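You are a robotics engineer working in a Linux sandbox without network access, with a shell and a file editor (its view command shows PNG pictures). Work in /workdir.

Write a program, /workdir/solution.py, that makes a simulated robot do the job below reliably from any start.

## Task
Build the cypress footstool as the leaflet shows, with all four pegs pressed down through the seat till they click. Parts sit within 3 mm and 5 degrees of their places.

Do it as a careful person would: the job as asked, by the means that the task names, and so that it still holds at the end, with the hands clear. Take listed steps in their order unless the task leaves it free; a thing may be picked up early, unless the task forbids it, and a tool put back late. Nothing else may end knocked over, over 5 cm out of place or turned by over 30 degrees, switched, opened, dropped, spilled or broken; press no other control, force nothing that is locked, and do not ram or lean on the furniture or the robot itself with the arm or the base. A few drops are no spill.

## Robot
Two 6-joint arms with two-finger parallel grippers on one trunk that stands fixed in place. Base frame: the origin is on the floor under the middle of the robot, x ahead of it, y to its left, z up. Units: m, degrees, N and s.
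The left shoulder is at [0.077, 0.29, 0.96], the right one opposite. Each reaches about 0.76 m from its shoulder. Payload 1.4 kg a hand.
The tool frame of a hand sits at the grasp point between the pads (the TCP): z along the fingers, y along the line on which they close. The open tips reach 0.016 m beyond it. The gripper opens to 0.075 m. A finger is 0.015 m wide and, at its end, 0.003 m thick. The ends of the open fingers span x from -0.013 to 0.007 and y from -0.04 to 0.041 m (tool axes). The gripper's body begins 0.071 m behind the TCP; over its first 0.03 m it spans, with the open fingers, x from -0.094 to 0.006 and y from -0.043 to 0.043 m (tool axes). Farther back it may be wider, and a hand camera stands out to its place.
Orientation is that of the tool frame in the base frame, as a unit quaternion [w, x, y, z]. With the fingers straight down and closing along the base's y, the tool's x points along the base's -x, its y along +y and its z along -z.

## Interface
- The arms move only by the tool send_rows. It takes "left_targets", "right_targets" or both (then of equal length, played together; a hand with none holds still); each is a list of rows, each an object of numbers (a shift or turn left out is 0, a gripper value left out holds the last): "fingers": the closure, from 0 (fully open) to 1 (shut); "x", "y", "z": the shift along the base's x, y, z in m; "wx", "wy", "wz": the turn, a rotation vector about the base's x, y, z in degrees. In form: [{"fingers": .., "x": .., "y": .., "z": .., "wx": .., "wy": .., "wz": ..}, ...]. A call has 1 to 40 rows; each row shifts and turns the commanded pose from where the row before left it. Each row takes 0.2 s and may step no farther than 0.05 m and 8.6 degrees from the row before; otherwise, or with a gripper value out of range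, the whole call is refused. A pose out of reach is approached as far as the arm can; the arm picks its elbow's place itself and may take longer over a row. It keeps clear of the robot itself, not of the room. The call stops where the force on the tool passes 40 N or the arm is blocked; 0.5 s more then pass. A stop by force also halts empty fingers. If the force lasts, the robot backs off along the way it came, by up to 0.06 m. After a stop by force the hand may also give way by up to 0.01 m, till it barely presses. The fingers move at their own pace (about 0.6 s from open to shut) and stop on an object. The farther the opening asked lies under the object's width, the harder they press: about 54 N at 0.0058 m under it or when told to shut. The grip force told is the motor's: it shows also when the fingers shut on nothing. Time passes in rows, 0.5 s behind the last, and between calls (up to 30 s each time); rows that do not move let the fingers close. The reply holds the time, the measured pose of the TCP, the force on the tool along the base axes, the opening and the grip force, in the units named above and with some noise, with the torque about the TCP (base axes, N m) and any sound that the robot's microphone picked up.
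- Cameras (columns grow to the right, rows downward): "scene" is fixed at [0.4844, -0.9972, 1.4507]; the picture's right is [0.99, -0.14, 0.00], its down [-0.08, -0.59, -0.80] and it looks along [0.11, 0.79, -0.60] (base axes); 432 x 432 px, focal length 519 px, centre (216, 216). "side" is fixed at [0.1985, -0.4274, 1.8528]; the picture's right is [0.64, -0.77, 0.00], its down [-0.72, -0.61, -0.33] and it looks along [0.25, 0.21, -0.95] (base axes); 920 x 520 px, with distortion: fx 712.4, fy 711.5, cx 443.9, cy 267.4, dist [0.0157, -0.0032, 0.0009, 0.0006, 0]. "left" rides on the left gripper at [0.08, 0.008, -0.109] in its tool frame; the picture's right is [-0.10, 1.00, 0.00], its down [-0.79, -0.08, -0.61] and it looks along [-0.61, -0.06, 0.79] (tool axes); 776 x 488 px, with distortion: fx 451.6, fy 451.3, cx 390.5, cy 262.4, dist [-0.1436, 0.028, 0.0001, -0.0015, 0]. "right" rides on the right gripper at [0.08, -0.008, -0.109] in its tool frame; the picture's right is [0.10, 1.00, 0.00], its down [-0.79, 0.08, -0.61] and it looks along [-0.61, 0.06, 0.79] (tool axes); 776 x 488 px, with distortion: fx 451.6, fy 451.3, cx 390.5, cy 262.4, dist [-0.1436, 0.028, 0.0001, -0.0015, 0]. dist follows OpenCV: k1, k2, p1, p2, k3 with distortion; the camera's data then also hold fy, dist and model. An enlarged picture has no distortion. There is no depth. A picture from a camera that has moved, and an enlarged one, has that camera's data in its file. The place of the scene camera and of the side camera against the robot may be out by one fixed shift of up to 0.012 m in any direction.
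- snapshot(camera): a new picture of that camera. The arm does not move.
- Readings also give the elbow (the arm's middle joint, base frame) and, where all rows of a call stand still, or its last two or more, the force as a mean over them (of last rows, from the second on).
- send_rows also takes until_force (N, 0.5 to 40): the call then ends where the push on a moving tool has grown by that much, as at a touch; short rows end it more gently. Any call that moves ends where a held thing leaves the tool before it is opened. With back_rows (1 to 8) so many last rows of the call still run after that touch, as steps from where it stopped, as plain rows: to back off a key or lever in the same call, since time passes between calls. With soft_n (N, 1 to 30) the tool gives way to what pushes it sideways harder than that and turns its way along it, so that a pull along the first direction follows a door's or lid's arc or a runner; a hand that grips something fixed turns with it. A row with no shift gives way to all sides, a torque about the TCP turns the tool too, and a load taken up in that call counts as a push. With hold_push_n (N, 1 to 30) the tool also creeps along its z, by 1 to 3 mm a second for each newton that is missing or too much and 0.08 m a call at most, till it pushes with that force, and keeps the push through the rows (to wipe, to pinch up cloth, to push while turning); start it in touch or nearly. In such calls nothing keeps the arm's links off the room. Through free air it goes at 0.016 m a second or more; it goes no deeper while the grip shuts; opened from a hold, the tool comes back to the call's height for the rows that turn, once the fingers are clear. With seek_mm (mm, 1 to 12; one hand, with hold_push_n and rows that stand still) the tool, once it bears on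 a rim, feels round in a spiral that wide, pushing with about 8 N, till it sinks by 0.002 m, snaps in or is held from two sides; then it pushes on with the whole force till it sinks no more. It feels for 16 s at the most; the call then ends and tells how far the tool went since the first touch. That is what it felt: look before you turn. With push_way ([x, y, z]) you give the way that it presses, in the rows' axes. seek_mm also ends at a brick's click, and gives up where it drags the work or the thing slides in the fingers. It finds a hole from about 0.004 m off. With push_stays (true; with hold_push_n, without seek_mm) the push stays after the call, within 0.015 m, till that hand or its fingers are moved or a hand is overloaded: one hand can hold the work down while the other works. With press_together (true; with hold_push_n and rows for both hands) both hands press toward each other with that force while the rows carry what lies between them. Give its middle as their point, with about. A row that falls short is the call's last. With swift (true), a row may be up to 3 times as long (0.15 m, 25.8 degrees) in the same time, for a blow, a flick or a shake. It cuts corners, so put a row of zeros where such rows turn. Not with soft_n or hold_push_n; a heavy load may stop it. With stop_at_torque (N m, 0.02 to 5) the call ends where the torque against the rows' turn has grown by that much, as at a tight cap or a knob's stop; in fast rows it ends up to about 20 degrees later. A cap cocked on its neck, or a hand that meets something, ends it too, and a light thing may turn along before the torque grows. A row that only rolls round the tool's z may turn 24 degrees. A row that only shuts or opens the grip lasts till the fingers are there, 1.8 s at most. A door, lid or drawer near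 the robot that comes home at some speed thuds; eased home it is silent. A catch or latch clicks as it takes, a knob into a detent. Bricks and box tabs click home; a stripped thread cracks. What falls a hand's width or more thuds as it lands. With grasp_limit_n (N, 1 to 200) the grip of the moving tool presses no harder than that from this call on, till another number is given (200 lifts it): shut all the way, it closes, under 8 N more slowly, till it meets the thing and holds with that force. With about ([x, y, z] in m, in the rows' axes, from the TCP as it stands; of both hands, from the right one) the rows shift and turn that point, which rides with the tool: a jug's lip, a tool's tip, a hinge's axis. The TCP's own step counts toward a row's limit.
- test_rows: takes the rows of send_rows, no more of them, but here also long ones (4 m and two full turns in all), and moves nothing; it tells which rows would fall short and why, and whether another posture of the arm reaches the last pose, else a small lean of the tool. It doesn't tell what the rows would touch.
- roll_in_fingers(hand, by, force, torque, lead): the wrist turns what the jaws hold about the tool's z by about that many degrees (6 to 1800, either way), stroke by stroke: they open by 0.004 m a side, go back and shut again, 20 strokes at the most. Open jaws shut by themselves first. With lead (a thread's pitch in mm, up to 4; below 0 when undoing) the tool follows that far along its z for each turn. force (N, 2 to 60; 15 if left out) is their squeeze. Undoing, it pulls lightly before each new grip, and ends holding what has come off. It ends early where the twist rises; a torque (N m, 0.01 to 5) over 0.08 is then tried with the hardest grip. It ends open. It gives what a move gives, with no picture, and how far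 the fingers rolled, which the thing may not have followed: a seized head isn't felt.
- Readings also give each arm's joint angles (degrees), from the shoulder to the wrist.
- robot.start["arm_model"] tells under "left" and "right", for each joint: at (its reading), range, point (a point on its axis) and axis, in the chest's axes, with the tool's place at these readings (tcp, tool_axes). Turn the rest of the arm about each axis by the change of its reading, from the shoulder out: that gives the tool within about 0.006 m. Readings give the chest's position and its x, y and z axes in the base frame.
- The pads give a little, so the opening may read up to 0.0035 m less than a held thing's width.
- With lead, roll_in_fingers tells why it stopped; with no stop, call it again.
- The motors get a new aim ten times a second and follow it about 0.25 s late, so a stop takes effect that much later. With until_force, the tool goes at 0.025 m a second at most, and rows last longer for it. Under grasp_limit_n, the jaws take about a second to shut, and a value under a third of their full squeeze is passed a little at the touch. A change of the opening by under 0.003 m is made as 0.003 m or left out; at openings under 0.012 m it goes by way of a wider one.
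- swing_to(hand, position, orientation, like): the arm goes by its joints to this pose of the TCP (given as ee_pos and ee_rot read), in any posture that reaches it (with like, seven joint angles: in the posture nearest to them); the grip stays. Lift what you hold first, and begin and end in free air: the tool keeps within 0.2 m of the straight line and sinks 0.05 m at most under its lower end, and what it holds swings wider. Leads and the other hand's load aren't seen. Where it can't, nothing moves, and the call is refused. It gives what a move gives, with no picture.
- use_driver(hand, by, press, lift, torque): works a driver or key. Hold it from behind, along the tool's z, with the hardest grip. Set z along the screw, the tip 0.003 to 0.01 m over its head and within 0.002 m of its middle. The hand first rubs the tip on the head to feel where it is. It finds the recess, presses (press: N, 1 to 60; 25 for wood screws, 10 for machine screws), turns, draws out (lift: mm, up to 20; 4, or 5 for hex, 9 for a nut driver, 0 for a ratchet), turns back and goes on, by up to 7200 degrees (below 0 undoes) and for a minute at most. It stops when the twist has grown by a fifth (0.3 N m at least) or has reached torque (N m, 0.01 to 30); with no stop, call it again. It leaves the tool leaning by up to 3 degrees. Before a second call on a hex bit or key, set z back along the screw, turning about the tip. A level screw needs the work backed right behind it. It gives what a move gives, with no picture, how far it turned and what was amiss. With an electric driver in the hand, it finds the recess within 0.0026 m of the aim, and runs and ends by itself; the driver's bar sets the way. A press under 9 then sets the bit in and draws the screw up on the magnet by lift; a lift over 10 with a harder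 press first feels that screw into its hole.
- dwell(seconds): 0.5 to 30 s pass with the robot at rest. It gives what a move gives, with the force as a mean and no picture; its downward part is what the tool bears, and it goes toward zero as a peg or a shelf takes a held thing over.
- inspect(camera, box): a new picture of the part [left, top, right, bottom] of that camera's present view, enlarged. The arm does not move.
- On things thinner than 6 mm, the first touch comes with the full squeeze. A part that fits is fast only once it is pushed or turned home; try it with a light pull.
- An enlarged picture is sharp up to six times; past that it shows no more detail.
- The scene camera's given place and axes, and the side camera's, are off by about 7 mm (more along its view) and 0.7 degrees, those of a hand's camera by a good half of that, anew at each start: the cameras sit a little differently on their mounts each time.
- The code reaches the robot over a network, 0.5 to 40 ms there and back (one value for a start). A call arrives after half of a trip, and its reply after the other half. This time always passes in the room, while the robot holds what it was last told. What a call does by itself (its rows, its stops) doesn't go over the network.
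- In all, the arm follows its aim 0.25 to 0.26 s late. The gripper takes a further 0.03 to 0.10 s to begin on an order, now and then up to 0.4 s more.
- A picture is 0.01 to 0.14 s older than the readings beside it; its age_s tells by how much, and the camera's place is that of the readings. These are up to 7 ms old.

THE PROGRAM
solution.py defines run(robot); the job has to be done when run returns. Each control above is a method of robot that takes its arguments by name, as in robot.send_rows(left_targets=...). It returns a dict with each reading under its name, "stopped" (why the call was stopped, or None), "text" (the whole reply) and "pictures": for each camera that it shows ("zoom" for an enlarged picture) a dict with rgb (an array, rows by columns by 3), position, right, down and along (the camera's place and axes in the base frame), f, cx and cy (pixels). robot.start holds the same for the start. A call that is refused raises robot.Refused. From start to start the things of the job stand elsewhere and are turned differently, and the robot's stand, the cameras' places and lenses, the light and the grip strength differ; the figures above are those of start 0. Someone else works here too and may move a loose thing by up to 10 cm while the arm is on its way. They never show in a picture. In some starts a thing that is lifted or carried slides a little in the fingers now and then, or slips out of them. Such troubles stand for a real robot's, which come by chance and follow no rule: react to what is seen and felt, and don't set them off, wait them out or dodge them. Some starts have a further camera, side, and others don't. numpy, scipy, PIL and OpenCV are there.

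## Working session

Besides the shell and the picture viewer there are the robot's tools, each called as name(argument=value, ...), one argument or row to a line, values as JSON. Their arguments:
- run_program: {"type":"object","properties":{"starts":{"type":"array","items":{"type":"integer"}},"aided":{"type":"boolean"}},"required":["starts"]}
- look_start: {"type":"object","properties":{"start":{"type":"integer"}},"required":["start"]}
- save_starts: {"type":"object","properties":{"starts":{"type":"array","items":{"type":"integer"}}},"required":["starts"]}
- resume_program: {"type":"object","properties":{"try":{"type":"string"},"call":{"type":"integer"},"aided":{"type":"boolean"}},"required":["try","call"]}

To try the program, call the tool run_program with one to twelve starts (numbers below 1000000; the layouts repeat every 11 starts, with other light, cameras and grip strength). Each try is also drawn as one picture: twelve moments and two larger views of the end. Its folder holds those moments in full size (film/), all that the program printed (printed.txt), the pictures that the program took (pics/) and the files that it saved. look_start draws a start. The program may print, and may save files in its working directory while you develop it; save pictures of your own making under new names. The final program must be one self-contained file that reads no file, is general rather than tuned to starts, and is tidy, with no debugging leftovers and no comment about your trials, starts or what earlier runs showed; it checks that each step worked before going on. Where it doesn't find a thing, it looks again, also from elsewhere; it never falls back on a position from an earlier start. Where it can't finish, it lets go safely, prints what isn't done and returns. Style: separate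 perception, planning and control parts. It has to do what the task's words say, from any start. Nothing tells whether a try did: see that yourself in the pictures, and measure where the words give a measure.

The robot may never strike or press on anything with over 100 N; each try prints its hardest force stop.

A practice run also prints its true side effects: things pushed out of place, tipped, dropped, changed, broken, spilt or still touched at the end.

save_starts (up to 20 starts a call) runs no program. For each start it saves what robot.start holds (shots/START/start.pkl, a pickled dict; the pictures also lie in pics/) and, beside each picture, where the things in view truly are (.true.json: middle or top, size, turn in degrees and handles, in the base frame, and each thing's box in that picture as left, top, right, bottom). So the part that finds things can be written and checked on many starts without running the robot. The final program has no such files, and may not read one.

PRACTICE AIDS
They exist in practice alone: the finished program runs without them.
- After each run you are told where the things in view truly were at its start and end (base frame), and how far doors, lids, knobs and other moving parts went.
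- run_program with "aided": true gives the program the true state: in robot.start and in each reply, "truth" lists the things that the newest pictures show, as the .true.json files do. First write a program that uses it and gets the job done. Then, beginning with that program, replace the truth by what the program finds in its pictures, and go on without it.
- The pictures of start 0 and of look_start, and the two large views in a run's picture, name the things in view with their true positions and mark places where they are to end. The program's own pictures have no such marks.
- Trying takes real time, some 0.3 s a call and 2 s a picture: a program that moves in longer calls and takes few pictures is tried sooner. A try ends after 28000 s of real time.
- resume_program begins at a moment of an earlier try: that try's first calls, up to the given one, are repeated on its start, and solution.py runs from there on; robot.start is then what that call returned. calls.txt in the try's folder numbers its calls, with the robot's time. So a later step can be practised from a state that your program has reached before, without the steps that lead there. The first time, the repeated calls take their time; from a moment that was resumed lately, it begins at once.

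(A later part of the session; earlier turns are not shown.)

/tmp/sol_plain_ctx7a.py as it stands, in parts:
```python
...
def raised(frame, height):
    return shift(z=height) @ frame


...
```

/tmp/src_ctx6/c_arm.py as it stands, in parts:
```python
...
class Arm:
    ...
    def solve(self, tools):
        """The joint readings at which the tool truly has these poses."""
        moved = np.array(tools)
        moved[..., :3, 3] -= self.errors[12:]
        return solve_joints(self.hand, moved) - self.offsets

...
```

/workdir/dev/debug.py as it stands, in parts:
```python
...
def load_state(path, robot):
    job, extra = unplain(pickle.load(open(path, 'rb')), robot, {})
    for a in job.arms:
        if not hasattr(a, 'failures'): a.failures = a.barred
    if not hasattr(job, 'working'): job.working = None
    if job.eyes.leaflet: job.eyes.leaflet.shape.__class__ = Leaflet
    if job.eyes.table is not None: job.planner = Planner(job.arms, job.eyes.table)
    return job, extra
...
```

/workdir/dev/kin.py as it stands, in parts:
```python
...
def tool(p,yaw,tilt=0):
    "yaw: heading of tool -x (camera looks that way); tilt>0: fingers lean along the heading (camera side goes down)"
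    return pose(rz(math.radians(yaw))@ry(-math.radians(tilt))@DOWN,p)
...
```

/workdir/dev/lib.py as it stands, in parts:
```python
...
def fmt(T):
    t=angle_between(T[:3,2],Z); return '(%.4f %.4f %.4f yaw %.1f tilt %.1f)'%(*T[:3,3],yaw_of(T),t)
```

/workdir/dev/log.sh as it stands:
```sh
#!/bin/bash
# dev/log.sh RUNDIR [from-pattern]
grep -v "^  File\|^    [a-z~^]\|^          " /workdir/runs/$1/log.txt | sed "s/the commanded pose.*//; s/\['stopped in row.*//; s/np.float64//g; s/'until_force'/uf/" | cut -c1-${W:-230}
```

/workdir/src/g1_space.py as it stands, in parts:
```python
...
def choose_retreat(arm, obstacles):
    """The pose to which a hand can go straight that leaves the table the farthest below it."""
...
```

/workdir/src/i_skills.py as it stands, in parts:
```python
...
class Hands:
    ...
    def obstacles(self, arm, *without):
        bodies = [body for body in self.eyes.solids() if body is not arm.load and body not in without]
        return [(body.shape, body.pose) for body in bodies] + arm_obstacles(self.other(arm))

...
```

```bash
cd /workdir; cat src/e_find.py; grep -h "TROUBLE" runs/01[4-9]*/log.txt | sed 's/.*TROUBLE at [0-9]* //' | sort | uniq -c | sort -rn | cut -c1-160; grep -l "seat slipped\|leg slipped\|rail slipped" runs/*/log.txt
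```

```text
# ======================================================================================
# Perception, second part: searching whole pictures.
# ======================================================================================

SEARCH_LOW, SEARCH_HIGH = np.array([0.2, -0.66]), np.array([0.86, 0.66])


class LevelMap:
    """A view laid onto a level plane; rows run along x and columns along y."""

    def __init__(self, view, height, cell=0.002):
        self.cell = cell
        x, y = np.meshgrid(*[np.arange(low, high, cell) for low, high in zip(SEARCH_LOW, SEARCH_HIGH)], indexing="ij")
        self.pixels, depths = view.project(np.stack([x, y, np.full_like(x, height)], -1))
        self.shown = view.shows(self.pixels.reshape(-1, 2)).reshape(x.shape) & (depths > 0.02)
        self.blur = max(0.3, 0.4 * cell * view.f / np.median(depths[self.shown])) if self.shown.any() else 1.0

    def read(self, image):
        return sample(cv2.GaussianBlur(image, (0, 0), self.blur), self.pixels)

    def places(self, cells):
        return SEARCH_LOW + np.asarray(cells) * self.cell


def top_face_guesses(view, shape, rest, count):
    """Likely poses of a part that rests on the table in a given way, from the outline of its bright upper face."""
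    points, faces, across = carry(rest, shape.points), shape.normals @ rest[:3, :3].T, shape.across @ rest[:3, :3].T
    height = points[:, 2].max()
    edge, face = np.nonzero((faces[..., 2] > 0.99) & (points[:, 2:] > height - 0.001))
    points, inward = points[edge, :2], unit(across[edge, face, :2])
    level = LevelMap(view, TABLE + height, 0.003)
    brightness = np.log(level.read(view.grey) + 25)
    slope = cv2.Sobel(brightness, cv2.CV_32F, 0, 1) / 8 + 1j * cv2.Sobel(brightness, cv2.CV_32F, 1, 0) / 8
    slope *= level.shown / np.maximum(np.abs(slope), 0.07)
    slope = cv2.GaussianBlur(slope.real.copy(), (0, 0), 1.0) + 1j * cv2.GaussianBlur(slope.imag.copy(), (0, 0), 1.0)
    size = [fft.next_fast_len(count + int(shape.radius / level.cell)) for count in slope.shape]
    spectrum = fft.fft2(slope.astype(np.complex64), size)
    best, best_yaw = np.full(slope.shape, -1.0), np.zeros(slope.shape)
    for yaw in range(0, 180 if abs(rest[2, 2]) > 0.9 else 360, 3):
        matrix = turn(Z, yaw)[:2, :2]
        stencil = np.zeros(size, np.complex64)
        np.add.at(stencil, tuple(np.rint(points @ matrix.T / level.cell).astype(int).T), inward @ matrix.T @ [1, 1j] / len(points))
        score = fft.ifft2(spectrum * fft.fft2(stencil).conj()).real[:slope.shape[0], :slope.shape[1]]
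        best_yaw[score > best] = yaw
        best = np.maximum(best, score)
    peaks = np.argwhere((best == cv2.dilate(best, np.ones((9, 9)))) & (best > 0.12))
    peaks = sorted(peaks, key=lambda cell: -best[tuple(cell)])[:count]
    return [upright(*level.places(cell), TABLE, best_yaw[tuple(cell)]) @ rest for cell in peaks]


def peg_guesses(view, floor):
    """Poses of pegs, lying or on end, that would explain the red patches of about their size."""
    level = LevelMap(view, floor + PEG_THICK / 2, 0.0012)
    red = level.read(view.red)
    around = cv2.medianBlur(cv2.resize(red, None, fx=0.25, fy=0.25).clip(0, 255).astype(np.uint8), 21)
    excess = (red - cv2.resize(around, red.shape[::-1])) * level.shown
    count, labels, stats, _ = cv2.connectedComponentsWithStats((excess > 32).astype(np.uint8))
    guesses = []
    for label in range(1, count):
        left, top, wide, high, area = stats[label]
        if not 0.00015 < area * level.cell ** 2 < 0.003:
            continue
        window = np.s_[top:top + high, left:left + wide]
        patch = excess[window] * (labels[window] == label)
        strength = np.percentile(patch[patch > 0], 80)
        places = level.places(np.argwhere(patch > 0.55 * strength) + [top, left])
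        spreads, axes = np.linalg.eigh(np.cov(places.T))
        thick, long = np.sqrt(12 * spreads.clip(0))
        if strength > 48 and 0.006 < thick < 0.028 and 0.018 < long < 0.1:
            lying = lying_peg(*places.mean(0), heading(axes[:, 1]), floor)
            ray = view.pose[:3, 3] - lying[:3, 3]
            guesses += [lying] * int(long < 0.058) + [shift(*lying[:3, 3] + ray / ray[2] * (PEG_LONG - PEG_THICK) / 2)]
    return guesses


@dataclass
class Table:
    """The part of the table top that is known to be there."""

    low: np.ndarray
    high: np.ndarray

    def brink(self, x, height):
        """About how likely a thing that falls from this height is to scatter over the near edge."""
        return np.exp(-np.maximum(x - self.low[0], 0) / (0.017 + 0.3 * height))

    def holds(self, points, margin):
        return ((points[..., :2] > self.low + margin) & (points[..., :2] < self.high - margin)).all((-1, -2))


def find_table(views, bodies):
    """The table reaches as far as things stand on it, and toward the robot up to the first long step in colour."""
    corners = np.vstack([body.corners for body in bodies])[:, :2]
    low, high = corners.min(0), corners.max(0)
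    steps = []
    for view in views:
        level = LevelMap(view, TABLE)
        first, last = np.rint((np.array([low[1], high[1]]) - SEARCH_LOW[1]) / level.cell).astype(int).clip(0)
        colours, shown = np.log(level.read(view.rgb.astype(np.float32)) + 15)[:, first:last], level.shown[:, first:last]
        tints = np.dstack([colours.mean(2), 2 * (colours[..., 0] - colours[..., 2])])
        change = np.linalg.norm(tints[6:] - tints[:-6], axis=2)
        steps.append(np.where(shown[6:] & shown[:-6], change > 0.14, np.nan))
    steps = np.hstack(steps)
    seen = np.isfinite(steps).sum(1)
    is_edge = (np.nansum(steps, 1) > 0.55 * seen) | (seen < 60)
    places = level.places(np.arange(len(steps))[:, None] + 3)[:, 0]
    low[0] = min(low[0], max(places[is_edge & (places < low[0] + 0.004)], default=low[0]))
    return Table(low, high)


def find_leaflet(views, table):
    """A body that fills the room of the white card at the back of the table; None if no card shows."""
    votes = []
    for view in views:
        level = LevelMap(view, TABLE, 0.005)
        red, _, blue = cv2.split(level.read(view.rgb.astype(np.float32)))
        places = level.places(np.moveaxis(np.indices(red.shape), 0, -1))
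        bare = level.shown & table.holds(places[:, :, None], 0)
        if bare.sum() > 1000:
            white = (blue > 1.9 * np.median(blue[bare])) & (blue / (red + 1) > 1.35 * np.median(blue[bare] / (red[bare] + 1)))
            white = cv2.morphologyEx((white & level.shown).astype(np.uint8), cv2.MORPH_CLOSE, np.ones((11, 11)))
            votes.append(np.where(level.shown, 2.0 * white - 1, 0))
    card = (sum(votes) > 0) & (places[..., 0] > table.high[0] - 0.12) & (places[..., 1] < table.high[1])
    count, labels, stats, _ = cv2.connectedComponentsWithStats(cv2.morphologyEx(card.astype(np.uint8), cv2.MORPH_OPEN, np.ones((3, 9))))
    if count < 2 or stats[1:, cv2.CC_STAT_AREA].max() < 300:
        return None
    points = places[labels == 1 + stats[1:, cv2.CC_STAT_AREA].argmax()]
    yaw = max(range(-30, 31, 2), key=lambda yaw: ((along := points @ turn(Z, yaw)[:2, 0]) < along.min() + 0.02).sum())
    local = points @ turn(Z, yaw)[:2, :2]
    front = local[:, 0].min() - 0.004
    sides = local[local[:, 0] < front + 0.04, 1]
    boxes = [[(front + 0.035 * k, sides.min() - 0.01, 0), (front + 0.25, sides.max() + 0.01, 0.06 * (k + 1))] for k in range(4)]
    return Body(Leaflet(boxes), upright(0, 0, TABLE, yaw))
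     16 the rail is not where it was expected < take look
     14 a peg did not click < press
     12 the right arm finds no free way < fit_in bring approach travel
     10 the peg slipped out of the fingers < fit_in bring approach travel follow send
      6 the peg is not where it was expected < take look
      5 a peg lies where no hand can take it < next_move uncover
      4 the peg slipped out of the fingers < put_down bring approach travel follow send
      4 the peg is not where it was expected < take grasp look
      4 the peg is not where it was < glance
      3 there is no place to build that the arms can serve < review review choose_site
      3 the stool is not to be seen < recover
      3 the seat is not where it was expected < drag look
      3 the fingers did not shut on the peg < take
      2 the seat is not where it was < glance
      2 the leg is not to be seen < recover
      1 the stool is not where it was expected < put_down look
      1 the stool is not where it was expected < press press look
      1 the seat slipped out of the fingers < fit_in line_up steer settle slide send
      1 the seat is not where it was expected < take look
      1 the seat is not where it was expected < fit_in look
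      1 the seat is not to be seen < recover
      1 the right arm finds no free way < take grasp approach travel
      1 the right arm finds no free way < recover survey rest park travel
      1 the right arm finds no free way < put_down bring approach travel
      1 the right arm cannot reach its aim < take grasp settle slide reading_for
      1 the rail slipped out of the fingers < fit_in bring approach travel follow send
      1 the rail is not where it was expected < take grasp look
      1 the peg slipped out of the fingers < take settle slide send
      1 the peg is not where it was expected < put_down look
      1 the peg does not go in < fit_in
      1 the peg cannot be moved out of the way < next_move plan _set_aside
      1 the leg slipped out of the fingers < recover withdraw slide send
      1 the leg is not where it was expected < fit_in look
      1 the leg could not be lined up < fit_in line_up
      1 the left arm was stopped: stopped in row 4 (left hand): the force on the tool passed its limit at 40 N (the readings are from after the stop); the comma
      1 the left arm finds no free way < put_down bring approach travel
      1 the left arm fell short of its aim < fit_in let_go back_off settle slide send
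      1 the left arm cannot reach its aim < take settle slide reading_for
runs/014_start10/log.txt
runs/014_start4/log.txt
runs/019_start49/log.txt
```

```bash
cd /workdir; cat src/b_parts.py | sed -n 1,130p
```

```text
# ======================================================================================
# The kit. A part's origin is the middle of its underside (a peg's: its middle), z is up,
# and x runs along the finished stool.
# ======================================================================================

TABLE = 0.74

LEG_THICK, LEG_WIDE, LEG_HIGH = 0.022, 0.135, 0.132
LEG_NOTCH, LEG_NOTCH_DEEP, LEG_BEVEL = 0.0192, 0.0295, 0.002
ARCH_WIDE, ARCH_HIGH = 0.068, 0.026
RAIL_LONG, RAIL_THICK, RAIL_HIGH = 0.228, 0.018, 0.0445
RAIL_NOTCH, RAIL_NOTCH_DEEP, RAIL_BEVEL, RAIL_CLIP = 0.0235, 0.0205, 0.002, (0.008, 0.012)
SEAT_LONG, SEAT_WIDE, SEAT_THICK, SEAT_BEVEL = 0.25, 0.15, 0.022, 0.004
GROOVE_WIDE, GROOVE_DEEP, GROOVE_BEVEL = 0.0235, 0.004, 0.0025
SLOT_LONG, SLOT_INNER, SLOT_OUTER = 0.084, 0.018, 0.044
LEG_SPAN, HOLE_SPAN, LEG_HOLE, SEAT_HOLE = 0.17, 0.092, 0.013, 0.0135
BLOCK_LONG, BLOCK_WIDE, BLOCK_HIGH, BLOCK_PITCH, BLOCK_HOLE = 0.175, 0.036, 0.02, 0.045, 0.0134
PEG_LONG, PEG_THICK, PEG_BEVEL = 0.04, 0.012, (0.0022, 0.003)

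SAMPLE_STEP = 0.004
NO_SLIVER = 0.05
CONTACT_SHADE = 0.0007  # a standing part's lower edge shows this much above its underside


class Shape:
    """Boxes for the bulk of a thing."""

    channel = "grey"
    fidelity = 0.0003  # how closely its outline in a picture follows the model
    faintest = 0.035  # the least contrast of an edge
    plainness = 1.0  # how much an edge counts that is seen in front of it

    def __init__(self, boxes):
        self.boxes = np.array(boxes, float)
        self.low, self.high = self.boxes[:, 0].min(0), self.boxes[:, 1].max(0)
        self.middle = (self.low + self.high) / 2
        self.radius = norm(self.high - self.low) / 2
        self.corners = np.array(list(itertools.product(*zip(self.low, self.high))))


class Board(Shape):
    """A wooden part: points along its sharp edges, with the two faces that meet there."""

    def __init__(self, boxes, edges):
        super().__init__(boxes)
        self.points, self.tangents, self.normals, self.across = (np.concatenate(column) for column in zip(*edges))
        self.points[:, 2] = np.maximum(self.points[:, 2], CONTACT_SHADE)


class Leaflet(Shape):
    plainness = 0.25


class Peg(Shape):
    """A bevelled cylinder along z, told from its surroundings by its red."""

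    channel = "red"
    fidelity = 0.0008
    faintest = 0.07

    def __init__(self):
        radius, end = PEG_THICK / 2, PEG_LONG / 2
        super().__init__([[(-radius, -radius, -end), (radius, radius, end)]])
        rings = [(radius - PEG_BEVEL[0], end), (radius, end - PEG_BEVEL[1])]
        angles = np.arange(32) * np.pi / 16
        self.rims = np.array([(r * math.cos(a), r * math.sin(a), side * z) for r, z in rings for side in (-1, 1) for a in angles])

    def outline(self, eye):
        """Points of the outline as seen from the eye, its direction there and the way to its redder side."""
        ahead = unit(-eye)
        first = unit(np.cross(ahead, X if abs(ahead[0]) < 0.7 else Y))
        rays = self.rims - eye
        flat = np.c_[rays @ first, rays @ np.cross(ahead, first)] / (rays @ ahead)[:, None]
        order = cv2.convexHull((flat * 1e3).astype(np.float32), returnPoints=False).ravel()
        order = np.r_[order, order[0]]
        walked = np.r_[0, np.cumsum(np.linalg.norm(np.diff(flat[order], axis=0), axis=1))]
        stops = (np.arange(40) + 0.5) / 40 * walked[-1]
        here, beyond = (np.stack([np.interp(s, walked, c) for c in self.rims[order].T], 1) for s in (stops, stops + 1e-5))
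        return here, unit(beyond - here), -here


def straight_edge(start, end, normals, across):
    """Samples of one edge; across holds, for each face, the way over it to its far side."""
    start, end = np.array(start, float), np.array(end, float)
    margin = 0.001 * unit(end - start)
    count = max(1, round(norm(end - start) / SAMPLE_STEP))
    shares = ((np.arange(count) + 0.5) / count)[:, None]
    points = start + margin + shares * (end - start - 2 * margin)
    return points, np.tile(unit(end - start), (count, 1)), np.tile(normals, (count, 1, 1)), np.tile(across, (count, 1, 1))


def prism_edges(half_outline, sideways, depth):
    """The edges of a board whose outline (sideways, z) is mirrored from its right half, listed upward."""
    outline = list(half_outline) + [(-u, z) for u, z in reversed(half_outline) if u > 0]
    corners = [u * sideways + z * Z for u, z in outline]
    front = np.cross(sideways, Z)
    edges = []
    for before, corner, after in zip(corners[-1:] + corners, corners, corners[1:] + corners[:1]):
        out, out_before = unit(np.cross(after - corner, front)), unit(np.cross(corner - before, front))
        if norm(after - corner) > 0.005:
            for side in (front, -front):
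                offset = side * depth / 2
                edges.append(straight_edge(corner + offset, after + offset, [out, side], [-side * depth, -out * 0.02]))
        if np.cross(out_before, out) @ front > 0.5:
            offset = front * depth / 2
            edges.append(straight_edge(corner - offset, corner + offset, [out_before, out], [before - corner, after - corner]))
    return edges


def hole_edge(x, y, z, width, count=14):
    angles = np.arange(count) * 2 * np.pi / count
    out = np.stack([np.cos(angles), np.sin(angles), np.zeros(count)], 1)
    up = np.tile(Z, (count, 1))
    return [x, y, z] + out * width / 2, np.cross(up, out), np.stack([up, -out], 1), np.stack([out, -up], 1) * NO_SLIVER


def make_leg():
    side, notch, floor, arch = LEG_WIDE / 2, LEG_NOTCH / 2, LEG_HIGH - LEG_NOTCH_DEEP, ARCH_WIDE / 2
    outline = [(arch * math.sin(a), ARCH_HIGH * math.cos(a)) for a in np.linspace(0, np.pi / 2, 6)]
    outline += [(side, 0), (side, LEG_HIGH), (notch + LEG_BEVEL, LEG_HIGH), (notch, LEG_HIGH - LEG_BEVEL), (notch, floor)]
    edges = prism_edges(outline, Y, LEG_THICK) + [hole_edge(0, s * HOLE_SPAN / 2, LEG_HIGH, LEG_HOLE) for s in (-1, 1)]
    x = LEG_THICK / 2
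    boxes = [[(-x, -side, 0), (x, -notch, LEG_HIGH)], [(-x, notch, 0), (x, side, LEG_HIGH)], [(-x, -side, 0), (x, side, floor)]]
    return Board(boxes, edges)


def make_rail():
    end, inner, outer = RAIL_LONG / 2, (LEG_SPAN - RAIL_NOTCH) / 2, (LEG_SPAN + RAIL_NOTCH) / 2
    outline = [(inner - RAIL_BEVEL, 0), (inner, RAIL_BEVEL), (inner, RAIL_NOTCH_DEEP), (outer, RAIL_NOTCH_DEEP),
               (outer, RAIL_BEVEL), (outer + RAIL_BEVEL, 0), (end - RAIL_CLIP[0], 0), (end, RAIL_CLIP[1]), (end, RAIL_HIGH)]
```

```bash
cd /workdir; W=200 dev/log.sh 019_start46 | grep -n "TROUBLE\|STOP in row.*limit"; W=200 dev/log.sh 019_start46 | tail -n 60
```

```text
287:   270 363s r n5 cmd[-2.0 -0.8 -4.5] 0.7d got[5.0 2.4 9.6] F[-0 0 3] w0.0 g0  STOP in row 3 (right hand): the force on the tool passed its limit at 41 N (the readings are from after the stop); 
291:!! TROUBLE at 275 a peg did not click < press
   414 539s r n10 cmd[224.6 48.0 -153.8] 45.3d got[224.0 48.1 -152.9] F[-1 0 0] w31.5 g0   stops so far: 1, the hardest at 41 N ['stops so far']
 look 415 r 0.2s P 1.00/39 d[0.3 -0.4 0.0] 0.4 tool r[0.3 0.7 1.3] 0.3 s[4 4 4]
   416 541s r n6 cmd[-27.4 -10.9 -61.1] 29.9d got[-27.7 -10.0 -62.0] F[1 -1 -2] w31.5 g0   stops so far: 1, the hardest at 41 N ['stops so far']
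 look 417 r 0.3s  tool r[-1.5 0.2 -0.2] 0.4 s[4 4 4]
   418 542s r n1 cmd[2.2 -0.6 -0.5] 0.6d got[2.5 -0.6 0.0] F[1 -0 0] w31.5 g0   stops so far: 1, the hardest at 41 N ['stops so far']
   419 544s r n3 cmd[31.6 11.6 -29.3] 0.2d got[31.2 9.8 -30.6] F[-1 1 0] w31.5 g0 {uf: 20.0}  stops so far: 1, the hardest at 41 N ['stops so far']
   420 545s r n1 cmd[0.0 1.1 0.8] 0.1d got[0.9 1.0 0.9] F[-0 0 -2] w31.5 g0   stops so far: 1, the hardest at 41 N ['stops so far']
 look 421 r 0.3s  tool r[1.0 -0.3 0.3] 0.3 s[3 3 3]
   422 546s r n1 cmd[-1.9 1.1 -2.8] 0.5d got[-2.0 1.6 -2.6] F[-0 -0 1] w31.5 g0   stops so far: 1, the hardest at 41 N ['stops so far']
   423 548s r n8 cmd[-0.0 -0.0 -7.9] 0.0d got[-0.4 0.4 -2.7] F[-1 0 3] w31.5 g0 {uf: 8} STOP in row 6 (right hand): touch stops so far: 1, the hardest at 41 N ['stops so far', 'stopped in row 6 (right
   424 550s r n1 cmd[0.0 0.0 0.0] 0.0d got[0.4 -0.4 0.1] F[-0 0 0] w11.3 g5 {'grasp_limit_n': 6}  stops so far: 1, the hardest at 41 N ['stops so far']
   425 552s r n1 cmd[0.0 0.0 0.0] 0.0d got[0.1 0.3 0.1] F[1 0 -0] w10.3 g54 {'grasp_limit_n': 200}  stops so far: 1, the hardest at 41 N ['stops so far']
   426 552s r n2 cmd[0.0 0.0 24.8] 0.0d got[-0.1 0.2 24.2] F[1 1 -2] w10.3 g54   stops so far: 1, the hardest at 41 N ['stops so far']
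fit_in right   
   427 561s r n40 cmd[46.0 279.2 199.1] 146.9d got[44.9 278.6 198.4] F[-1 -0 1] w10.3 g54   stops so far: 1, the hardest at 41 N ['stops so far']
   428 563s r n7 cmd[-50.6 49.2 -20.8] 11.2d got[-49.7 50.2 -21.5] F[0 1 0] w10.3 g54   stops so far: 1, the hardest at 41 N ['stops so far']
 look 431 rlc 1.6s P* 0.97/36 d[0.1 0.7 -3.3] 0.5 S 0.85/794 d[-0.5 -0.2 -0.0] 0.3 tool l[-1.2 -0.2 -0.2] 0.2 s[1 1 1] r[0.6 0.5 -2.3] 0.2 s[4 4 6]
   432 566s r n2 cmd[0.9 -1.2 -15.3] 0.8d got[0.9 -2.2 -12.6] F[0 -0 0] w10.3 g54 {uf: 20.0}  stops so far: 1, the hardest at 41 N ['stops so far']
   433 567s r n1 cmd[-0.0 0.6 -1.7] 0.3d got[0.2 0.4 -2.1] F[1 3 -0] w10.3 g54   stops so far: 1, the hardest at 41 N ['stops so far']
 look 436 rlc 1.7s P* 0.86/44 d[-1.5 1.6 -1.5] 0.5 S 0.84/691 tool r[-1.5 1.8 -0.6] 0.3 s[2 2 2]
   437 570s r n1 cmd[1.1 -0.9 -0.4] 0.3d got[0.5 -0.9 -1.1] F[0 1 1] w10.3 g54   stops so far: 1, the hardest at 41 N ['stops so far']
   438 570s r n1 cmd[0.4 0.0 0.4] 0.2d got[0.1 0.5 0.0] F[0 1 0] w10.3 g54   stops so far: 1, the hardest at 41 N ['stops so far']
   439 571s r n1 cmd[0.3 -0.3 0.4] 0.1d got[0.0 0.0 0.0] F[-0 1 0] w10.3 g54   stops so far: 1, the hardest at 41 N ['stops so far']
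   440 572s r n1 cmd[0.3 -0.3 0.4] 0.1d got[0.6 -1.0 -0.3] F[1 1 0] w10.3 g54   stops so far: 1, the hardest at 41 N ['stops so far']
   441 573s r n5 cmd[-0.0 -0.0 -9.1] 0.0d got[0.3 -0.2 -5.5] F[-1 -1 1] w10.3 g54 {uf: 8}  stops so far: 1, the hardest at 41 N ['stops so far']
   442 575s r n8 cmd[-0.0 -0.0 -7.7] 0.0d got[-0.3 0.6 -9.5] F[0 2 -0] w10.3 g54 {uf: 8}  stops so far: 1, the hardest at 41 N ['stops so far']
let_go right  
   443 576s r n1 cmd[0.0 0.0 0.0] 0.0d got[-0.1 -0.2 -0.7] F[0 1 0] w32.3 g0   stops so far: 1, the hardest at 41 N ['stops so far']
   444 578s r n4 cmd[-32.0 8.2 35.0] 0.2d got[-31.4 7.0 34.5] F[2 2 0] w32.3 g0   stops so far: 1, the hardest at 41 N ['stops so far']
 look 447 rlc 1.0s P 0.98/49 d[0.7 -0.5 -0.8] 0.4 S 0.84/854 tool r[1.2 -1.2 -1.4] 0.2 s[3 3 4]
== step at call 447 578s 16:55:12
= site [480.8 -0.6 740.1] y74.8 t0.0 built 4 {3: 23.5} {0, 1, 2} 
park right    
   448 584s r n20 cmd[-196.3 -385.0 103.6] 143.8d got[-194.9 -384.9 105.2] F[0 1 1] w74.8 g0   stops so far: 1, the hardest at 41 N ['stops so far']
press   stool [480.8 -0.6 740.1] y74.8 t0.0 
   449 587s l n13 cmd[215.2 -312.9 -59.8] 39.9d got[214.6 -314.4 -58.4] F[-2 2 -1] w0.0 g41   stops so far: 1, the hardest at 41 N ['stops so far']
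 look 450 l 0.3s S 0.91/418 d[-0.9 0.7 -0.1] 0.1 tool l[-1.1 -2.4 0.1] 0.4 s[3 4 4]
   451 589s l n2 cmd[-0.5 9.8 -17.5] 0.7d got[-0.8 11.3 -19.6] F[1 -0 0] w0.0 g42 {uf: 20.0}  stops so far: 1, the hardest at 41 N ['stops so far']
   452 590s l n1 cmd[0.1 -1.1 1.2] 0.5d got[0.6 -1.4 1.3] F[-1 1 0] w0.0 g42   stops so far: 1, the hardest at 41 N ['stops so far']
 look 453 l 0.3s S 0.82/406 tool l[0.1 0.7 -0.2] 0.2 s[2 2 2]
   454 591s l n1 cmd[-0.5 -1.2 -1.0] 0.7d got[-0.9 -0.9 -0.8] F[4 -1 2] w0.0 g42   stops so far: 1, the hardest at 41 N ['stops so far']
   455 592s l n4 cmd[-0.8 0.5 -3.4] 0.5d got[-0.5 0.3 -1.9] F[1 -1 4] w0.0 g42   stops so far: 1, the hardest at 41 N ['stops so far']
   456 593s l n5 cmd[-0.7 0.5 -4.7] 0.5d got[-0.4 0.8 -3.6] F[1 -1 4] w0.0 g42   stops so far: 1, the hardest at 41 N ['stops so far']
   457 595s l n4 cmd[0.1 -0.1 -3.0] 0.1d got[-0.8 0.0 -3.3] F[2 -0 5] w0.0 g42   stops so far: 1, the hardest at 41 N ['stops so far']
   458 596s l n5 cmd[-0.3 0.2 -4.2] 0.2d got[-0.1 0.3 -1.6] F[2 -1 8] w0.0 g42   stops so far: 1, the hardest at 41 N ['stops so far']
   459 598s l n4 cmd[-0.7 0.3 -3.9] 0.4d got[-0.1 -0.3 -1.9] F[0 0 12] w0.0 g42   stops so far: 1, the hardest at 41 N ['stops so far']
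   460 599s l n5 cmd[-0.7 0.4 -4.2] 0.4d got[-0.1 0.3 -3.1] F[0 -0 11] w0.0 g42   stops so far: 1, the hardest at 41 N ['stops so far']
   461 600s l n4 cmd[0.0 -0.0 -2.7] 0.1d got[0.2 0.3 -2.9] F[-0 -1 12] w0.0 g42   heard: snap | stops so far: 1, the hardest at 41 N ['heard', 'stops so far']
   462 602s l n4 cmd[-0.3 0.1 -3.6] 0.1d got[0.1 0.5 -0.6] F[0 -1 17] w0.0 g42   stops so far: 1, the hardest at 41 N ['stops so far']
   463 603s l n6 cmd[3.3 -2.2 10.8] 1.8d got[0.9 -0.5 2.2] F[-2 -0 3] w0.0 g41   stops so far: 1, the hardest at 41 N ['stops so far']
   464 604s l n3 cmd[1.0 -2.3 31.5] 0.5d got[2.8 -2.7 29.6] F[-2 2 -0] w0.0 g42   stops so far: 1, the hardest at 41 N ['stops so far']
== step at call 464 604s 16:56:04
= site [479.8 0.2 740.0] y74.9 t0.0 built 4  {0, 1, 2, 3} 
withdraw left 
   465 606s l n3 cmd[-0.1 0.0 40.0] 0.0d got[19.6 -12.4 39.5] F[-3 2 -2] w0.0 g41   stops so far: 1, the hardest at 41 N ['stops so far']
park left   
   466 608s l n11 cmd[-248.6 224.7 23.2] 9.8d got[-268.3 236.6 24.0] F[0 -0 1] w74.5 g0   stops so far: 1, the hardest at 41 N ['stops so far']
withdraw right 
park right   
   467 610s r n6 cmd[-15.9 -153.4 -59.4] 18.8d got[-18.2 -150.0 -59.7] F[1 1 1] w74.8 g0   stops so far: 1, the hardest at 41 N ['stops so far']
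```

```bash
cd /workdir; sed -i "s/; s\/'until_force'\/uf\//; s\/'until_force'\/uf\/; s\/stops so far.*\/\//" dev/log.sh; W=170 dev/log.sh 019_start46 | sed -n '268,296p'; ls runs/019_start46; cd dev; cat > t4.py <<'E'
from off import *
job,_=load_state('/workdir/runs/019_start46/ck/move464.pkl',None)
a=job.arms[0]; print(a.joints.round(1), fmt(a.reading), fmt(a.tool.pose))
g=choose_retreat(a,job.hands.obstacles(a)); print(fmt(g), a.solve(g).round(1))
for h in (0,0.01,0.02,0.03,0.04,0.06): print(h,a.solve(raised(a.tool.pose,h)).round(1))
E
python t4.py; sed -n 1,140p ../src/c_arm.py
```

```text
== step at call 254 339s 16:45:21
= site [481.3 -1.9 740.0] y75.3 t0.0 built 4 leg[2.6 1.2 -0.0] y-0.4 t0.0 leg[2.3 1.1 -0.1] y-0.5 t0.0 rail[3.3 1.0 1.0] y0.1 t0.3 seat[2.8 -0.1 0.2] y0.2 t0.1 {0: 21.8} 
park left    
   255 343s l n5 cmd[2.2 4.0 -63.7] 18.7d got[2.2 4.7 -63.9] F[0 -1 -1] w75.0 g0    
press   stool [481.3 -1.9 740.0] y75.3 t0.0 
   256 347s r n20 cmd[-6.6 39.2 -1.6] 118.2d got[-7.2 38.1 -0.1] F[-2 -1 -0] w0.0 g41    
 look 257 r 0.3s S 0.88/291 d[0.2 0.3 -0.0] 0.1 tool r[-0.7 0.9 -0.1] 0.4 s[3 4 5]
   258 349s r n2 cmd[2.2 0.7 -19.3] 0.2d got[2.1 0.5 -17.2] F[0 1 0] w0.0 g41 {uf: 20.0}   
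 look 259 r 0.3s S 0.86/286 tool
   260 350s r n1 cmd[0.2 0.0 -4.0] 0.2d got[2.1 1.3 -1.2] F[1 0 6] w0.0 g41    
   261 351s r n1 cmd[-1.2 -0.7 -1.7] 0.6d got[1.1 0.5 -0.4] F[2 1 10] w0.0 g41    
   262 352s r n1 cmd[-1.8 -1.0 -1.5] 0.7d got[-1.4 -1.5 -0.6] F[-2 -1 9] w0.0 g41    
   263 353s r n1 cmd[-1.0 -0.1 -1.1] 0.2d got[-1.4 0.3 -0.1] F[1 0 12] w0.0 g42    
   264 354s r n5 cmd[-1.7 -0.7 -3.7] 0.7d got[-0.4 -0.2 -1.0] F[-1 1 15] w0.0 g42    
   265 356s r n5 cmd[-1.7 -0.7 -4.6] 0.7d got[-0.4 0.3 -1.1] F[-1 -0 20] w0.0 g41    
   266 357s r n5 cmd[-1.8 -0.7 -4.7] 0.7d got[-0.9 -0.2 -1.9] F[-2 -0 25] w0.0 g41    
   267 359s r n5 cmd[-1.9 -0.8 -5.6] 0.7d got[-0.6 0.3 -3.9] F[-3 -1 26] w0.0 g42    
   268 360s r n5 cmd[-0.8 -0.3 -5.3] 0.3d got[-0.2 0.0 -2.4] F[-3 -1 31] w0.0 g41    
   269 362s r n5 cmd[-2.0 -0.8 -5.9] 0.7d got[0.6 0.0 -1.0] F[-3 -1 38] w0.0 g42    
   270 363s r n5 cmd[-2.0 -0.8 -4.5] 0.7d got[5.0 2.4 9.6] F[-0 0 3] w0.0 g0  STOP in row 3 (right hand): the force on the tool passed its limit at 41 N (the readings are
   271 364s r n2 cmd[-3.2 -2.9 14.9] 2.4d got[-9.6 -5.5 5.5] F[-3 -1 -1] w0.0 g0   
   272 364s r n1 cmd[3.8 1.7 5.6] 1.5d got[4.3 1.5 4.4] F[-0 -0 -2] w0.0 g0   
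 look 275 rlc 1.1s P 0.93/41 d[-3.8 -0.5 -2.5] 2.5 S 0.83/689 d[-1.2 1.5 0.0] 0.8 tool r[0.1 2.1 -0.6] 0.2 s[3 4 4]
!! TROUBLE at 275 a peg did not click < press
== step at call 275 364s 16:46:13
withdraw left 
withdraw right 
   276 367s r n3 cmd[-18.0 -8.3 40.0] 0.0d got[-15.0 -7.5 38.5] F[-1 -1 -1] w0.0 g0   
survey 
calls.txt
ck
film
film.png
log.txt
pics
printed.txt
solution.py
[-29.1  44.5 -39.   73.9  -1.1   1.6] (0.4569 0.0766 0.9400 yaw 149.2 tilt 169.4) (0.4604 0.0936 0.9387 yaw 149.8 tilt 173.6)
(0.4604 0.0936 0.9787 yaw 149.8 tilt 173.6) [-29.1  49.1 -56.6  87.   -1.1   1.6]
0 [-29.1  44.5 -39.   73.9  -1.1   1.6]
0.01 [-29.1  45.1 -42.3  76.7  -1.1   1.6]
0.02 [-29.1  46.  -46.2  79.7  -1.1   1.6]
0.03 [-29.1  47.2 -50.8  83.   -1.1   1.6]
0.04 [-29.1  49.1 -56.6  87.   -1.1   1.6]
0.06 [-29.1   nan   nan   nan  -1.1   1.6]
# ======================================================================================
# The robot. Joint angles: swing, shoulder, elbow, wrist pitch, wrist yaw, roll; all zero
# with the upper arm upright and forearm and tool pointing ahead.
# ======================================================================================

SIDES = {"left": 1, "right": -1}
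SWING_AXIS, SHOULDER_OUT, SHOULDER_HIGH = (0.06, 0.3), 0.02, 0.96
UPPER_ARM, FOREARM, WRIST = 0.264, (0.245, 0.06), 0.074
FLANGE = pose(turn(Y, 90), (0.1663, 0, -0.044))
JOINT_LOW = np.array([-130, -80, -60, -88, -88, -118])
JOINT_HIGH = np.array([130, 110, 85, 88, 88, 118])
JOINT_AXES = (2, 1, 1, 1, 2, 0)
JOINT_STIFFNESS = np.array([400, 360, 400, 23, 25, 38])  # N m per radian
FULL_OPENING, FINGER_REACH = 0.075, 0.016
HAND_CAMERA, CAMERA_LEAN = (0.08, 0, -0.109), 37.6
HAND_BALLS = np.array([(0.09, 0, -0.111, 0.026), (-0.04, 0, -0.061, 0.08), (-0.019, 0, -0.016, 0.058), (-0.044, 0, -0.166, 0.05)])


def turns(axis, radians):
    """Poses that turn about x, y or z (0, 1, 2), for an array of angles."""
    result = np.zeros(np.shape(radians) + (4, 4))
    a, b = (axis + 1) % 3, (axis + 2) % 3
    result[..., axis, axis] = result[..., 3, 3] = 1
    result[..., a, a] = result[..., b, b] = np.cos(radians)
    result[..., b, a] = np.sin(radians)
    result[..., a, b] = -np.sin(radians)
    return result


def link_poses(hand, joints):
    """The poses of the six links and of the tool."""
    offsets = [(SWING_AXIS[0], SIDES[hand] * SWING_AXIS[1], SHOULDER_HIGH), (SHOULDER_OUT, 0, 0), (0, 0, UPPER_ARM),
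               (FOREARM[0], 0, FOREARM[1]), (WRIST, 0, 0), (0, 0, 0)]
    links = [np.eye(4)]
    for k, offset in enumerate(offsets):
        links.append(links[-1] @ shift(*offset) @ turns(JOINT_AXES[k], np.radians(joints[..., k])))
    return links[1:] + [links[-1] @ FLANGE]


def tool_pose(hand, joints):
    return link_poses(hand, joints)[-1]


def solve_joints(hand, tools):
    """The joint angles for tool poses; NaN where they are too far off."""
    wrist = tools[..., :3, :] @ inverse(FLANGE)[:, 3]
    x, y, z = np.moveaxis(wrist - [SWING_AXIS[0], SIDES[hand] * SWING_AXIS[1], SHOULDER_HIGH], -1, 0)
    swing = np.arctan2(y, x)
    cosine, sine = np.cos(swing)[..., None], np.sin(swing)[..., None]
    outward = cosine * tools[..., 0, :3] + sine * tools[..., 1, :3]
    sideways = cosine * tools[..., 1, :3] - sine * tools[..., 0, :3]
    yaw, pitch = np.arcsin(sideways[..., 2].clip(-1, 1)), np.arctan2(-tools[..., 2, 2], outward[..., 2])
    over = np.sin(pitch)[..., None] * outward + np.cos(pitch)[..., None] * tools[..., 2, :3]
    roll = np.arctan2(over[..., 1], -over[..., 0])
    out, up = np.hypot(x, y) - SHOULDER_OUT - WRIST * np.cos(pitch), z + WRIST * np.sin(pitch)
    forearm = math.hypot(*FOREARM)
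    stretch = (out ** 2 + up ** 2 - UPPER_ARM ** 2 - forearm ** 2) / (2 * UPPER_ARM * forearm)
    bend = np.arccos(np.where(np.abs(stretch) <= 1, stretch, np.nan))
    shoulder = np.arctan2(out, up) - np.arctan2(forearm * np.sin(bend), UPPER_ARM + forearm * np.cos(bend))
    elbow = bend - math.atan2(*FOREARM)
    return np.degrees(np.stack([swing, shoulder, elbow, pitch - shoulder - elbow, yaw, roll], -1))


def joint_room(joints):
    """Degrees left to the nearest end of a joint's range."""
    return np.nan_to_num(np.minimum(joints - JOINT_LOW, JOINT_HIGH - joints).min(-1), nan=-90)


def body_gap(hand, tools):
    """How far hands are from the bar under the shoulders, the arms' feet and the other upper arm, which the robot keeps them off."""
    x, y, z = np.moveaxis(spread_over(tools, HAND_BALLS[:, :3]), -1, 0)
    bar = np.hypot(np.maximum(x - 0.16, 0), np.maximum(z - 0.842, 0))
    foot = np.hypot(np.maximum(np.hypot(x - 0.05, np.abs(y) - SWING_AXIS[1]) - 0.065, 0), np.maximum(z - 0.995, 0))
    other_arm = np.hypot(x - SWING_AXIS[0], y + SIDES[hand] * SWING_AXIS[1]) - 0.12
    return (np.min([bar, foot, other_arm], 0) - HAND_BALLS[:, 3]).min(-1)


def joint_slopes(hand, joints):
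    """How the tool shifts and turns per radian of each joint."""
    *links, tool = link_poses(hand, joints)
    axes = np.array([link[:3, k] for link, k in zip(links, JOINT_AXES)])
    return np.hstack([np.cross(axes, [tool[:3, 3] - link[:3, 3] for link in links]), axes]).T


def joint_give(hand, joints, point, force):
    """The degrees by which the joints must be sent further for a point of the tool to push with a force."""
    lever_arm = tool_pose(hand, joints)[:3, :3] @ point
    return np.degrees(joint_slopes(hand, joints).T @ np.r_[force, np.cross(lever_arm, force)] / JOINT_STIFFNESS)


def pointing(facing, lean=0.0, roll=0.0):
    """A tool rotation: fingers down, camera looking along the heading, fingers leaning that way and to its left."""
    return turn(Z, facing) @ turn(X, roll) @ turn(Y, -lean) @ np.diag([-1.0, 1, -1])


def lump(low_end, high_end):
    """Eight corners from two rectangles (x from, x to, y from, y to, z)."""
    return np.array([[[(end[i], end[j], end[4]) for j in (2, 3)] for i in (0, 1)] for end in (low_end, high_end)], float)


def box_lump(low, high):
    return lump(*[(low[0], high[0], low[1], high[1], z) for z in (low[2], high[2])])


def lump_points(lumps, spacing):
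    """Points spread over the skin of some lumps."""
    points = []
    for corners in lumps:
        shares = [np.linspace(0, 1, int(np.linalg.norm(np.diff(corners, axis=k), axis=-1).max() / spacing) + 2) for k in range(3)]
        a, b, c = (grid.ravel() for grid in np.meshgrid(*shares))
        skin = (a % 1 == 0) | (b % 1 == 0) | (c % 1 == 0)
        points.append(np.einsum("in,jn,kn,ijkd->nd", [1 - a, a], [1 - b, b], [1 - c, c], corners)[skin])
    points = np.vstack(points)
    _, kept = np.unique(np.rint(points / spacing), axis=0, return_index=True)
    return np.vstack([points[kept], np.reshape(lumps, (-1, 3))])


def finger_lumps(opening):
    cuts = [(-0.008, 0.007, 0.003, FINGER_REACH), (-0.029, 0.008, 0.0065, -0.012), (-0.058, 0.008, 0.02, -0.045)]
    ends = [(back, front, opening / 2 - 0.0005, opening / 2 + thick, z) for back, front, thick, z in cuts]
    return [lump(a, b) * [1, side, 1] for a, b in zip(ends, ends[1:]) for side in (-1, 1)]


def palm_lumps(opening):
    """The fingers' roots and slides, and the gripper's body."""
    inner, outer = opening / 2, opening / 2 + 0.023
    root = lump((-0.058, 0.008, inner, outer, -0.045), (-0.096, 0.008, inner, outer, -0.055))
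    wide = max(outer, 0.043)
    return [root, root * [1, -1, 1], box_lump((-0.096, -wide, -0.09), (0.008, wide, -0.062))]


MOTOR_LUMPS = [box_lump((-0.074, -0.03, -0.2), (-0.014, 0.03, -0.09))]
CAMERA_LUMPS = [box_lump((-0.014, -0.012, -0.13), (0.08, 0.012, -0.118)), box_lump((0.078, -0.02, -0.14), (0.108, 0.02, -0.107))]
ARM_LUMPS = {1: box_lump((-0.04, -0.05, 0), (0.04, 0.05, 0.3)), 2: box_lump((-0.03, -0.04, 0.01), (0.28, 0.04, 0.1)),
             3: box_lump((-0.03, -0.04, -0.035), (0.105, 0.04, 0.095))}


class Fingers(Shape):
    """The dark outline that a hand's camera sees of its own open fingers."""
```

```bash
cd /workdir; W=170 dev/log.sh 019_start46 | sed -n '297,325p'; grep -c "did not click" runs/01[4-9]*/log.txt | grep -v ":0"; W=170 dev/log.sh 019_start48 | grep -E "^(==|=|!!|take|put_down|fit_in|press|drag|shove|search)"
```

```text
park left   
   277 368s l n6 cmd[39.2 172.5 -0.3] 24.9d got[39.6 173.4 -0.3] F[-0 -1 -1] w75.0 g0   
park right   
   278 372s r n13 cmd[-273.5 -337.8 23.9] 16.2d got[-277.0 -341.0 25.6] F[1 -1 0] w75.0 g0   
 look 282 iclr 1.1s B 0.96/261 P 0.86/37 P 0.71/16 P 0.97/29 P 0.93/41 S 0.93/598 tool l[1.6 -1.3 0.3] 0.6 s[3 3 3] r[-0.4 0.8 -0.3] 0.3 s[3 3 3]
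= site [480.5 0.7 740.0] y74.9 t0.0 built 4 leg[0.2 -0.8 -0.0] y0.0 t0.0 leg[-0.1 0.3 -0.1] y-0.1 t0.0 rail[0.9 -0.4 1.1] y0.5 t0.3 seat[0.4 -1.5 0.2] y0.7 t0.1 {0: 24.4}
park left    
   283 375s l n6 cmd[-40.8 -174.0 -0.0] 24.1d got[-41.9 -176.6 1.0] F[-0 -0 1] w75.0 g0   
press   stool [480.5 0.7 740.0] y74.9 t0.0 
   284 378s r n14 cmd[291.9 352.7 -57.6] 13.4d got[292.8 355.9 -57.5] F[-3 -2 -1] w0.0 g45   
 look 285 r 0.4s S 0.90/307 tool r[-0.3 2.4 -0.3] 0.1 s[3 4 5]
   286 380s r n2 cmd[-2.0 -6.4 -17.2] 0.5d got[-2.0 -6.1 -17.5] F[3 1 2] w0.0 g45 {uf: 20.0}  
 look 287 r 0.4s S 0.89/291 tool r[-0.3 1.1 -0.7] 0.1 s[2 3 3]
   288 381s r n1 cmd[0.2 -0.9 -1.1] 0.0d got[0.4 0.3 -1.7] F[2 0 2] w0.0 g45   
   289 382s r n1 cmd[-0.1 -0.7 0.4] 0.1d got[-0.5 -1.2 0.3] F[2 1 0] w0.0 g46   
   290 384s r n5 cmd[-1.6 -0.8 -3.6] 0.7d got[-0.6 -0.2 -0.7] F[1 -1 2] w0.0 g46   
   291 385s r n4 cmd[-1.4 -0.6 -3.7] 0.6d got[0.5 -0.8 -2.5] F[0 1 4] w0.0 g46   
   292 386s r n5 cmd[-0.7 -0.3 -4.0] 0.3d got[0.3 0.1 -2.8] F[1 1 4] w0.0 g45   
   293 388s r n4 cmd[-0.0 0.0 -2.6] 0.0d got[1.1 0.7 -2.6] F[1 0 6] w0.0 g45   
   294 389s r n5 cmd[-1.0 -0.3 -4.3] 0.4d got[1.1 0.2 -1.6] F[-1 0 7] w0.0 g45   
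   295 391s r n4 cmd[-0.4 -0.1 -2.4] 0.1d got[0.1 0.4 -1.0] F[0 1 11] w0.0 g45   
   296 392s r n5 cmd[-1.5 -0.6 -3.8] 0.6d got[0.0 -0.6 -2.4] F[-1 0 10] w0.0 g45   
   297 393s r n4 cmd[0.3 0.2 -1.6] 0.2d got[0.0 0.1 -2.9] F[-1 0 11] w0.0 g45   heard: snap | 
   298 395s r n4 cmd[-0.4 -0.2 -3.5] 0.1d got[-0.1 -0.2 -1.6] F[1 1 14] w0.0 g45   
   299 397s r n7 cmd[6.5 3.1 11.4] 2.6d got[0.3 0.8 2.5] F[2 1 3] w0.0 g45   
   300 398s r n3 cmd[-2.4 0.1 30.8] 0.6d got[-5.2 -1.2 30.5] F[-3 -1 -0] w0.0 g45   
== step at call 300 398s 16:47:21
= site [480.2 0.6 740.0] y74.6 t0.0 built 4  {0} 
park left    
runs/015_start26/log.txt:1
runs/015_start27/log.txt:5
runs/015_start29/log.txt:2
runs/016_start42/log.txt:4
runs/017_start35/log.txt:1
runs/019_start46/log.txt:1
== step at call 0 0s 16:28:57
= site [440.0 -150.0 740.0] y90.0 t0.0 built 0   
take left peg [475.8 -51.1 746.0] y-171.7 t90.0  
put_down left  
== step at call 30 67s 16:35:16
= site [440.0 -150.0 740.0] y90.0 t0.0 built 0   
!! TROUBLE at 30 the peg cannot be moved out of the way < next_move plan _set_aside
== step at call 30 67s 16:35:17
!! TROUBLE at 37 there is no place to build that the arms can serve < review review choose_site
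== step at call 37 75s 16:37:20
= site [440.0 -175.0 740.0] y90.0 t0.0 built 0   
take right leg [608.8 -33.2 740.0] y118.6 t0.0  
put_down right  
== step at call 62 170s 16:41:32
= site [441.3 -174.3 740.0] y90.0 t0.0 built 1 leg[-0.0 0.0 -0.0] y0.0 t0.0   
take right leg [462.3 -402.7 740.0] y87.2 t0.0  
fit_in right   
== step at call 92 207s 16:43:13
= site [440.9 -174.1 740.0] y89.9 t0.0 built 2 leg[-0.3 0.1 0.1] y0.2 t0.0 leg[0.3 -0.1 0.0] y0.2 t0.0   
take right rail [485.2 -147.4 740.0] y19.7 t0.0  
put_down right  
== step at call 114 242s 16:44:25
= site [440.9 -173.9 740.0] y89.9 t0.0 built 2 leg[-0.4 0.1 0.0] y0.1 t0.0 leg[0.4 -0.1 0.0] y0.2 t0.0   
take right rail [483.4 -361.7 740.0] y-0.2 t0.0  
fit_in right   
== step at call 144 282s 16:45:59
= site [440.9 -174.1 740.0] y89.9 t0.0 built 3 leg[-0.3 0.1 -0.0] y-0.0 t0.0 leg[0.4 -0.0 -0.0] y0.2 t0.0 rail[-0.3 -0.2 0.9] y-0.1 t0.1   
take left peg [477.1 218.5 746.0] y19.7 t90.0  
put_down left  
== step at call 165 316s 16:46:57
= site [441.0 -173.8 740.0] y89.9 t0.0 built 3 leg[-0.4 0.1 0.0] y0.1 t0.0 leg[0.4 -0.1 0.0] y0.3 t0.0 rail[-1.0 -0.6 0.9] y0.0 t0.4   
take left peg [523.2 107.2 746.0] y-65.1 t90.0  
put_down left  
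== step at call 186 345s 16:48:00
= site [440.8 -173.6 740.0] y90.0 t0.0 built 3 leg[-0.6 0.0 -0.0] y-0.1 t0.0 leg[0.5 0.0 -0.0] y0.1 t0.0 rail[-1.2 -0.8 0.9] y-0.1 t0.4   
drag  
!! TROUBLE at 201 the seat is not where it was expected < drag look
== step at call 201 364s 16:48:42
= site [440.9 -173.7 740.0] y90.0 t0.0 built 3 leg[-0.3 0.0 -0.0] y0.0 t0.0 leg[0.3 -0.0 0.0] y0.2 t0.0 rail[-0.9 -0.6 0.9] y-0.1 t0.5   
take left seat [601.2 224.7 740.0] y67.3 t0.0  
fit_in left   
== step at call 288 446s 16:52:12
= site [441.2 -173.9 740.0] y90.0 t0.0 built 3 seat[-0.8 -0.5 1.9] y0.1 t0.1 leg[-0.7 0.1 -0.0] y0.1 t0.0 leg[0.7 -0.1 -0.0] y0.4 t0.0 rail[-0.9 0.9 1.6] y-0.1 t0.4   
take right seat [442.6 -172.8 868.4] y-89.9 t0.2  
fit_in right   
== step at call 319 477s 16:53:29
= site [440.5 -173.2 740.0] y90.1 t0.0 built 4 leg[0.0 -0.5 -0.0] y0.2 t0.0 leg[-0.1 -0.8 0.0] y0.1 t0.0 rail[-1.7 -0.2 1.1] y-0.7 t0.5 seat[-0.1 -0.1 -0.3] y-0.0 t0.1   
take left peg [506.1 89.7 746.0] y-38.9 t90.0  
fit_in left   
== step at call 352 520s 16:54:54
= site [441.1 -173.1 740.0] y90.1 t0.1 built 4 leg[-0.1 0.1 0.0] y0.2 t0.1 leg[-0.2 -0.1 -0.1] y0.1 t0.1 rail[-1.8 0.3 1.1] y-0.7 t0.5 seat[-0.2 0.3 -0.3] y0.0 t0.1 {3: 2
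press   stool [441.1 -173.1 740.0] y-89.9 t0.1 
== step at call 368 547s 16:55:37
= site [440.9 -173.5 740.0] y90.0 t0.1 built 4  {3} 
take right peg [531.9 32.3 746.0] y163.6 t90.0  
fit_in right   
== step at call 399 586s 16:56:53
= site [440.9 -173.7 740.0] y90.1 t0.0 built 4 {0: 24.0} {3} 
press   stool [440.9 -173.7 740.0] y-89.9 t0.0 
== step at call 414 608s 16:57:29
= site [439.7 -173.9 740.0] y90.1 t0.0 built 4  {0, 3} 
take left peg [452.8 264.6 746.0] y154.3 t90.0  
fit_in left   
== step at call 459 654s 16:59:04
= site [440.6 -173.2 740.0] y90.2 t0.0 built 4 {2: 23.9} {0, 3} 
press   stool [440.6 -173.2 740.0] y-89.8 t0.0 
== step at call 476 681s 16:59:51
= site [440.1 -173.2 740.0] y90.2 t0.0 built 4  {0, 2, 3} 
take right peg [654.2 -195.2 746.0] y168.9 t90.0  
!! TROUBLE at 481 the right arm cannot reach its aim < take grasp settle slide reading_for
== step at call 481 688s 17:00:05
= site [440.6 -173.5 740.0] y90.1 t0.0 built 4  {0, 2, 3} 
!! TROUBLE at 488 a peg lies where no hand can take it < next_move uncover
== step at call 488 695s 17:00:24
= site [440.5 -173.5 740.0] y90.1 t0.0 built 4  {0, 2, 3} 
take right peg [654.6 -195.6 746.0] y158.4 t90.0  
put_down right  
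== step at call 514 736s 17:01:22
= site [440.4 -173.4 740.0] y90.2 t0.0 built 4  {0, 2, 3} 
take right peg [607.1 -330.2 746.0] y-153.1 t90.0  
!! TROUBLE at 517 the right arm finds no free way < take grasp approach travel
== step at call 517 740s 17:01:32
!! TROUBLE at 519 the right arm finds no free way < recover survey rest park travel
== step at call 519 747s 17:01:39
= site [440.5 -173.7 740.0] y90.1 t0.0 built 4  {0, 2, 3} 
take right peg [607.8 -328.2 746.0] y-158.4 t90.0  
fit_in right   
== step at call 554 795s 17:02:58
= site [440.1 -173.6 740.0] y90.2 t0.0 built 4 {1: 24.2} {0, 2, 3} 
press   stool [440.1 -173.6 740.0] y-89.8 t0.0 
== step at call 573 821s 17:03:46
= site [439.9 -173.6 740.0] y90.2 t0.0 built 4  {0, 1, 2, 3} 
```

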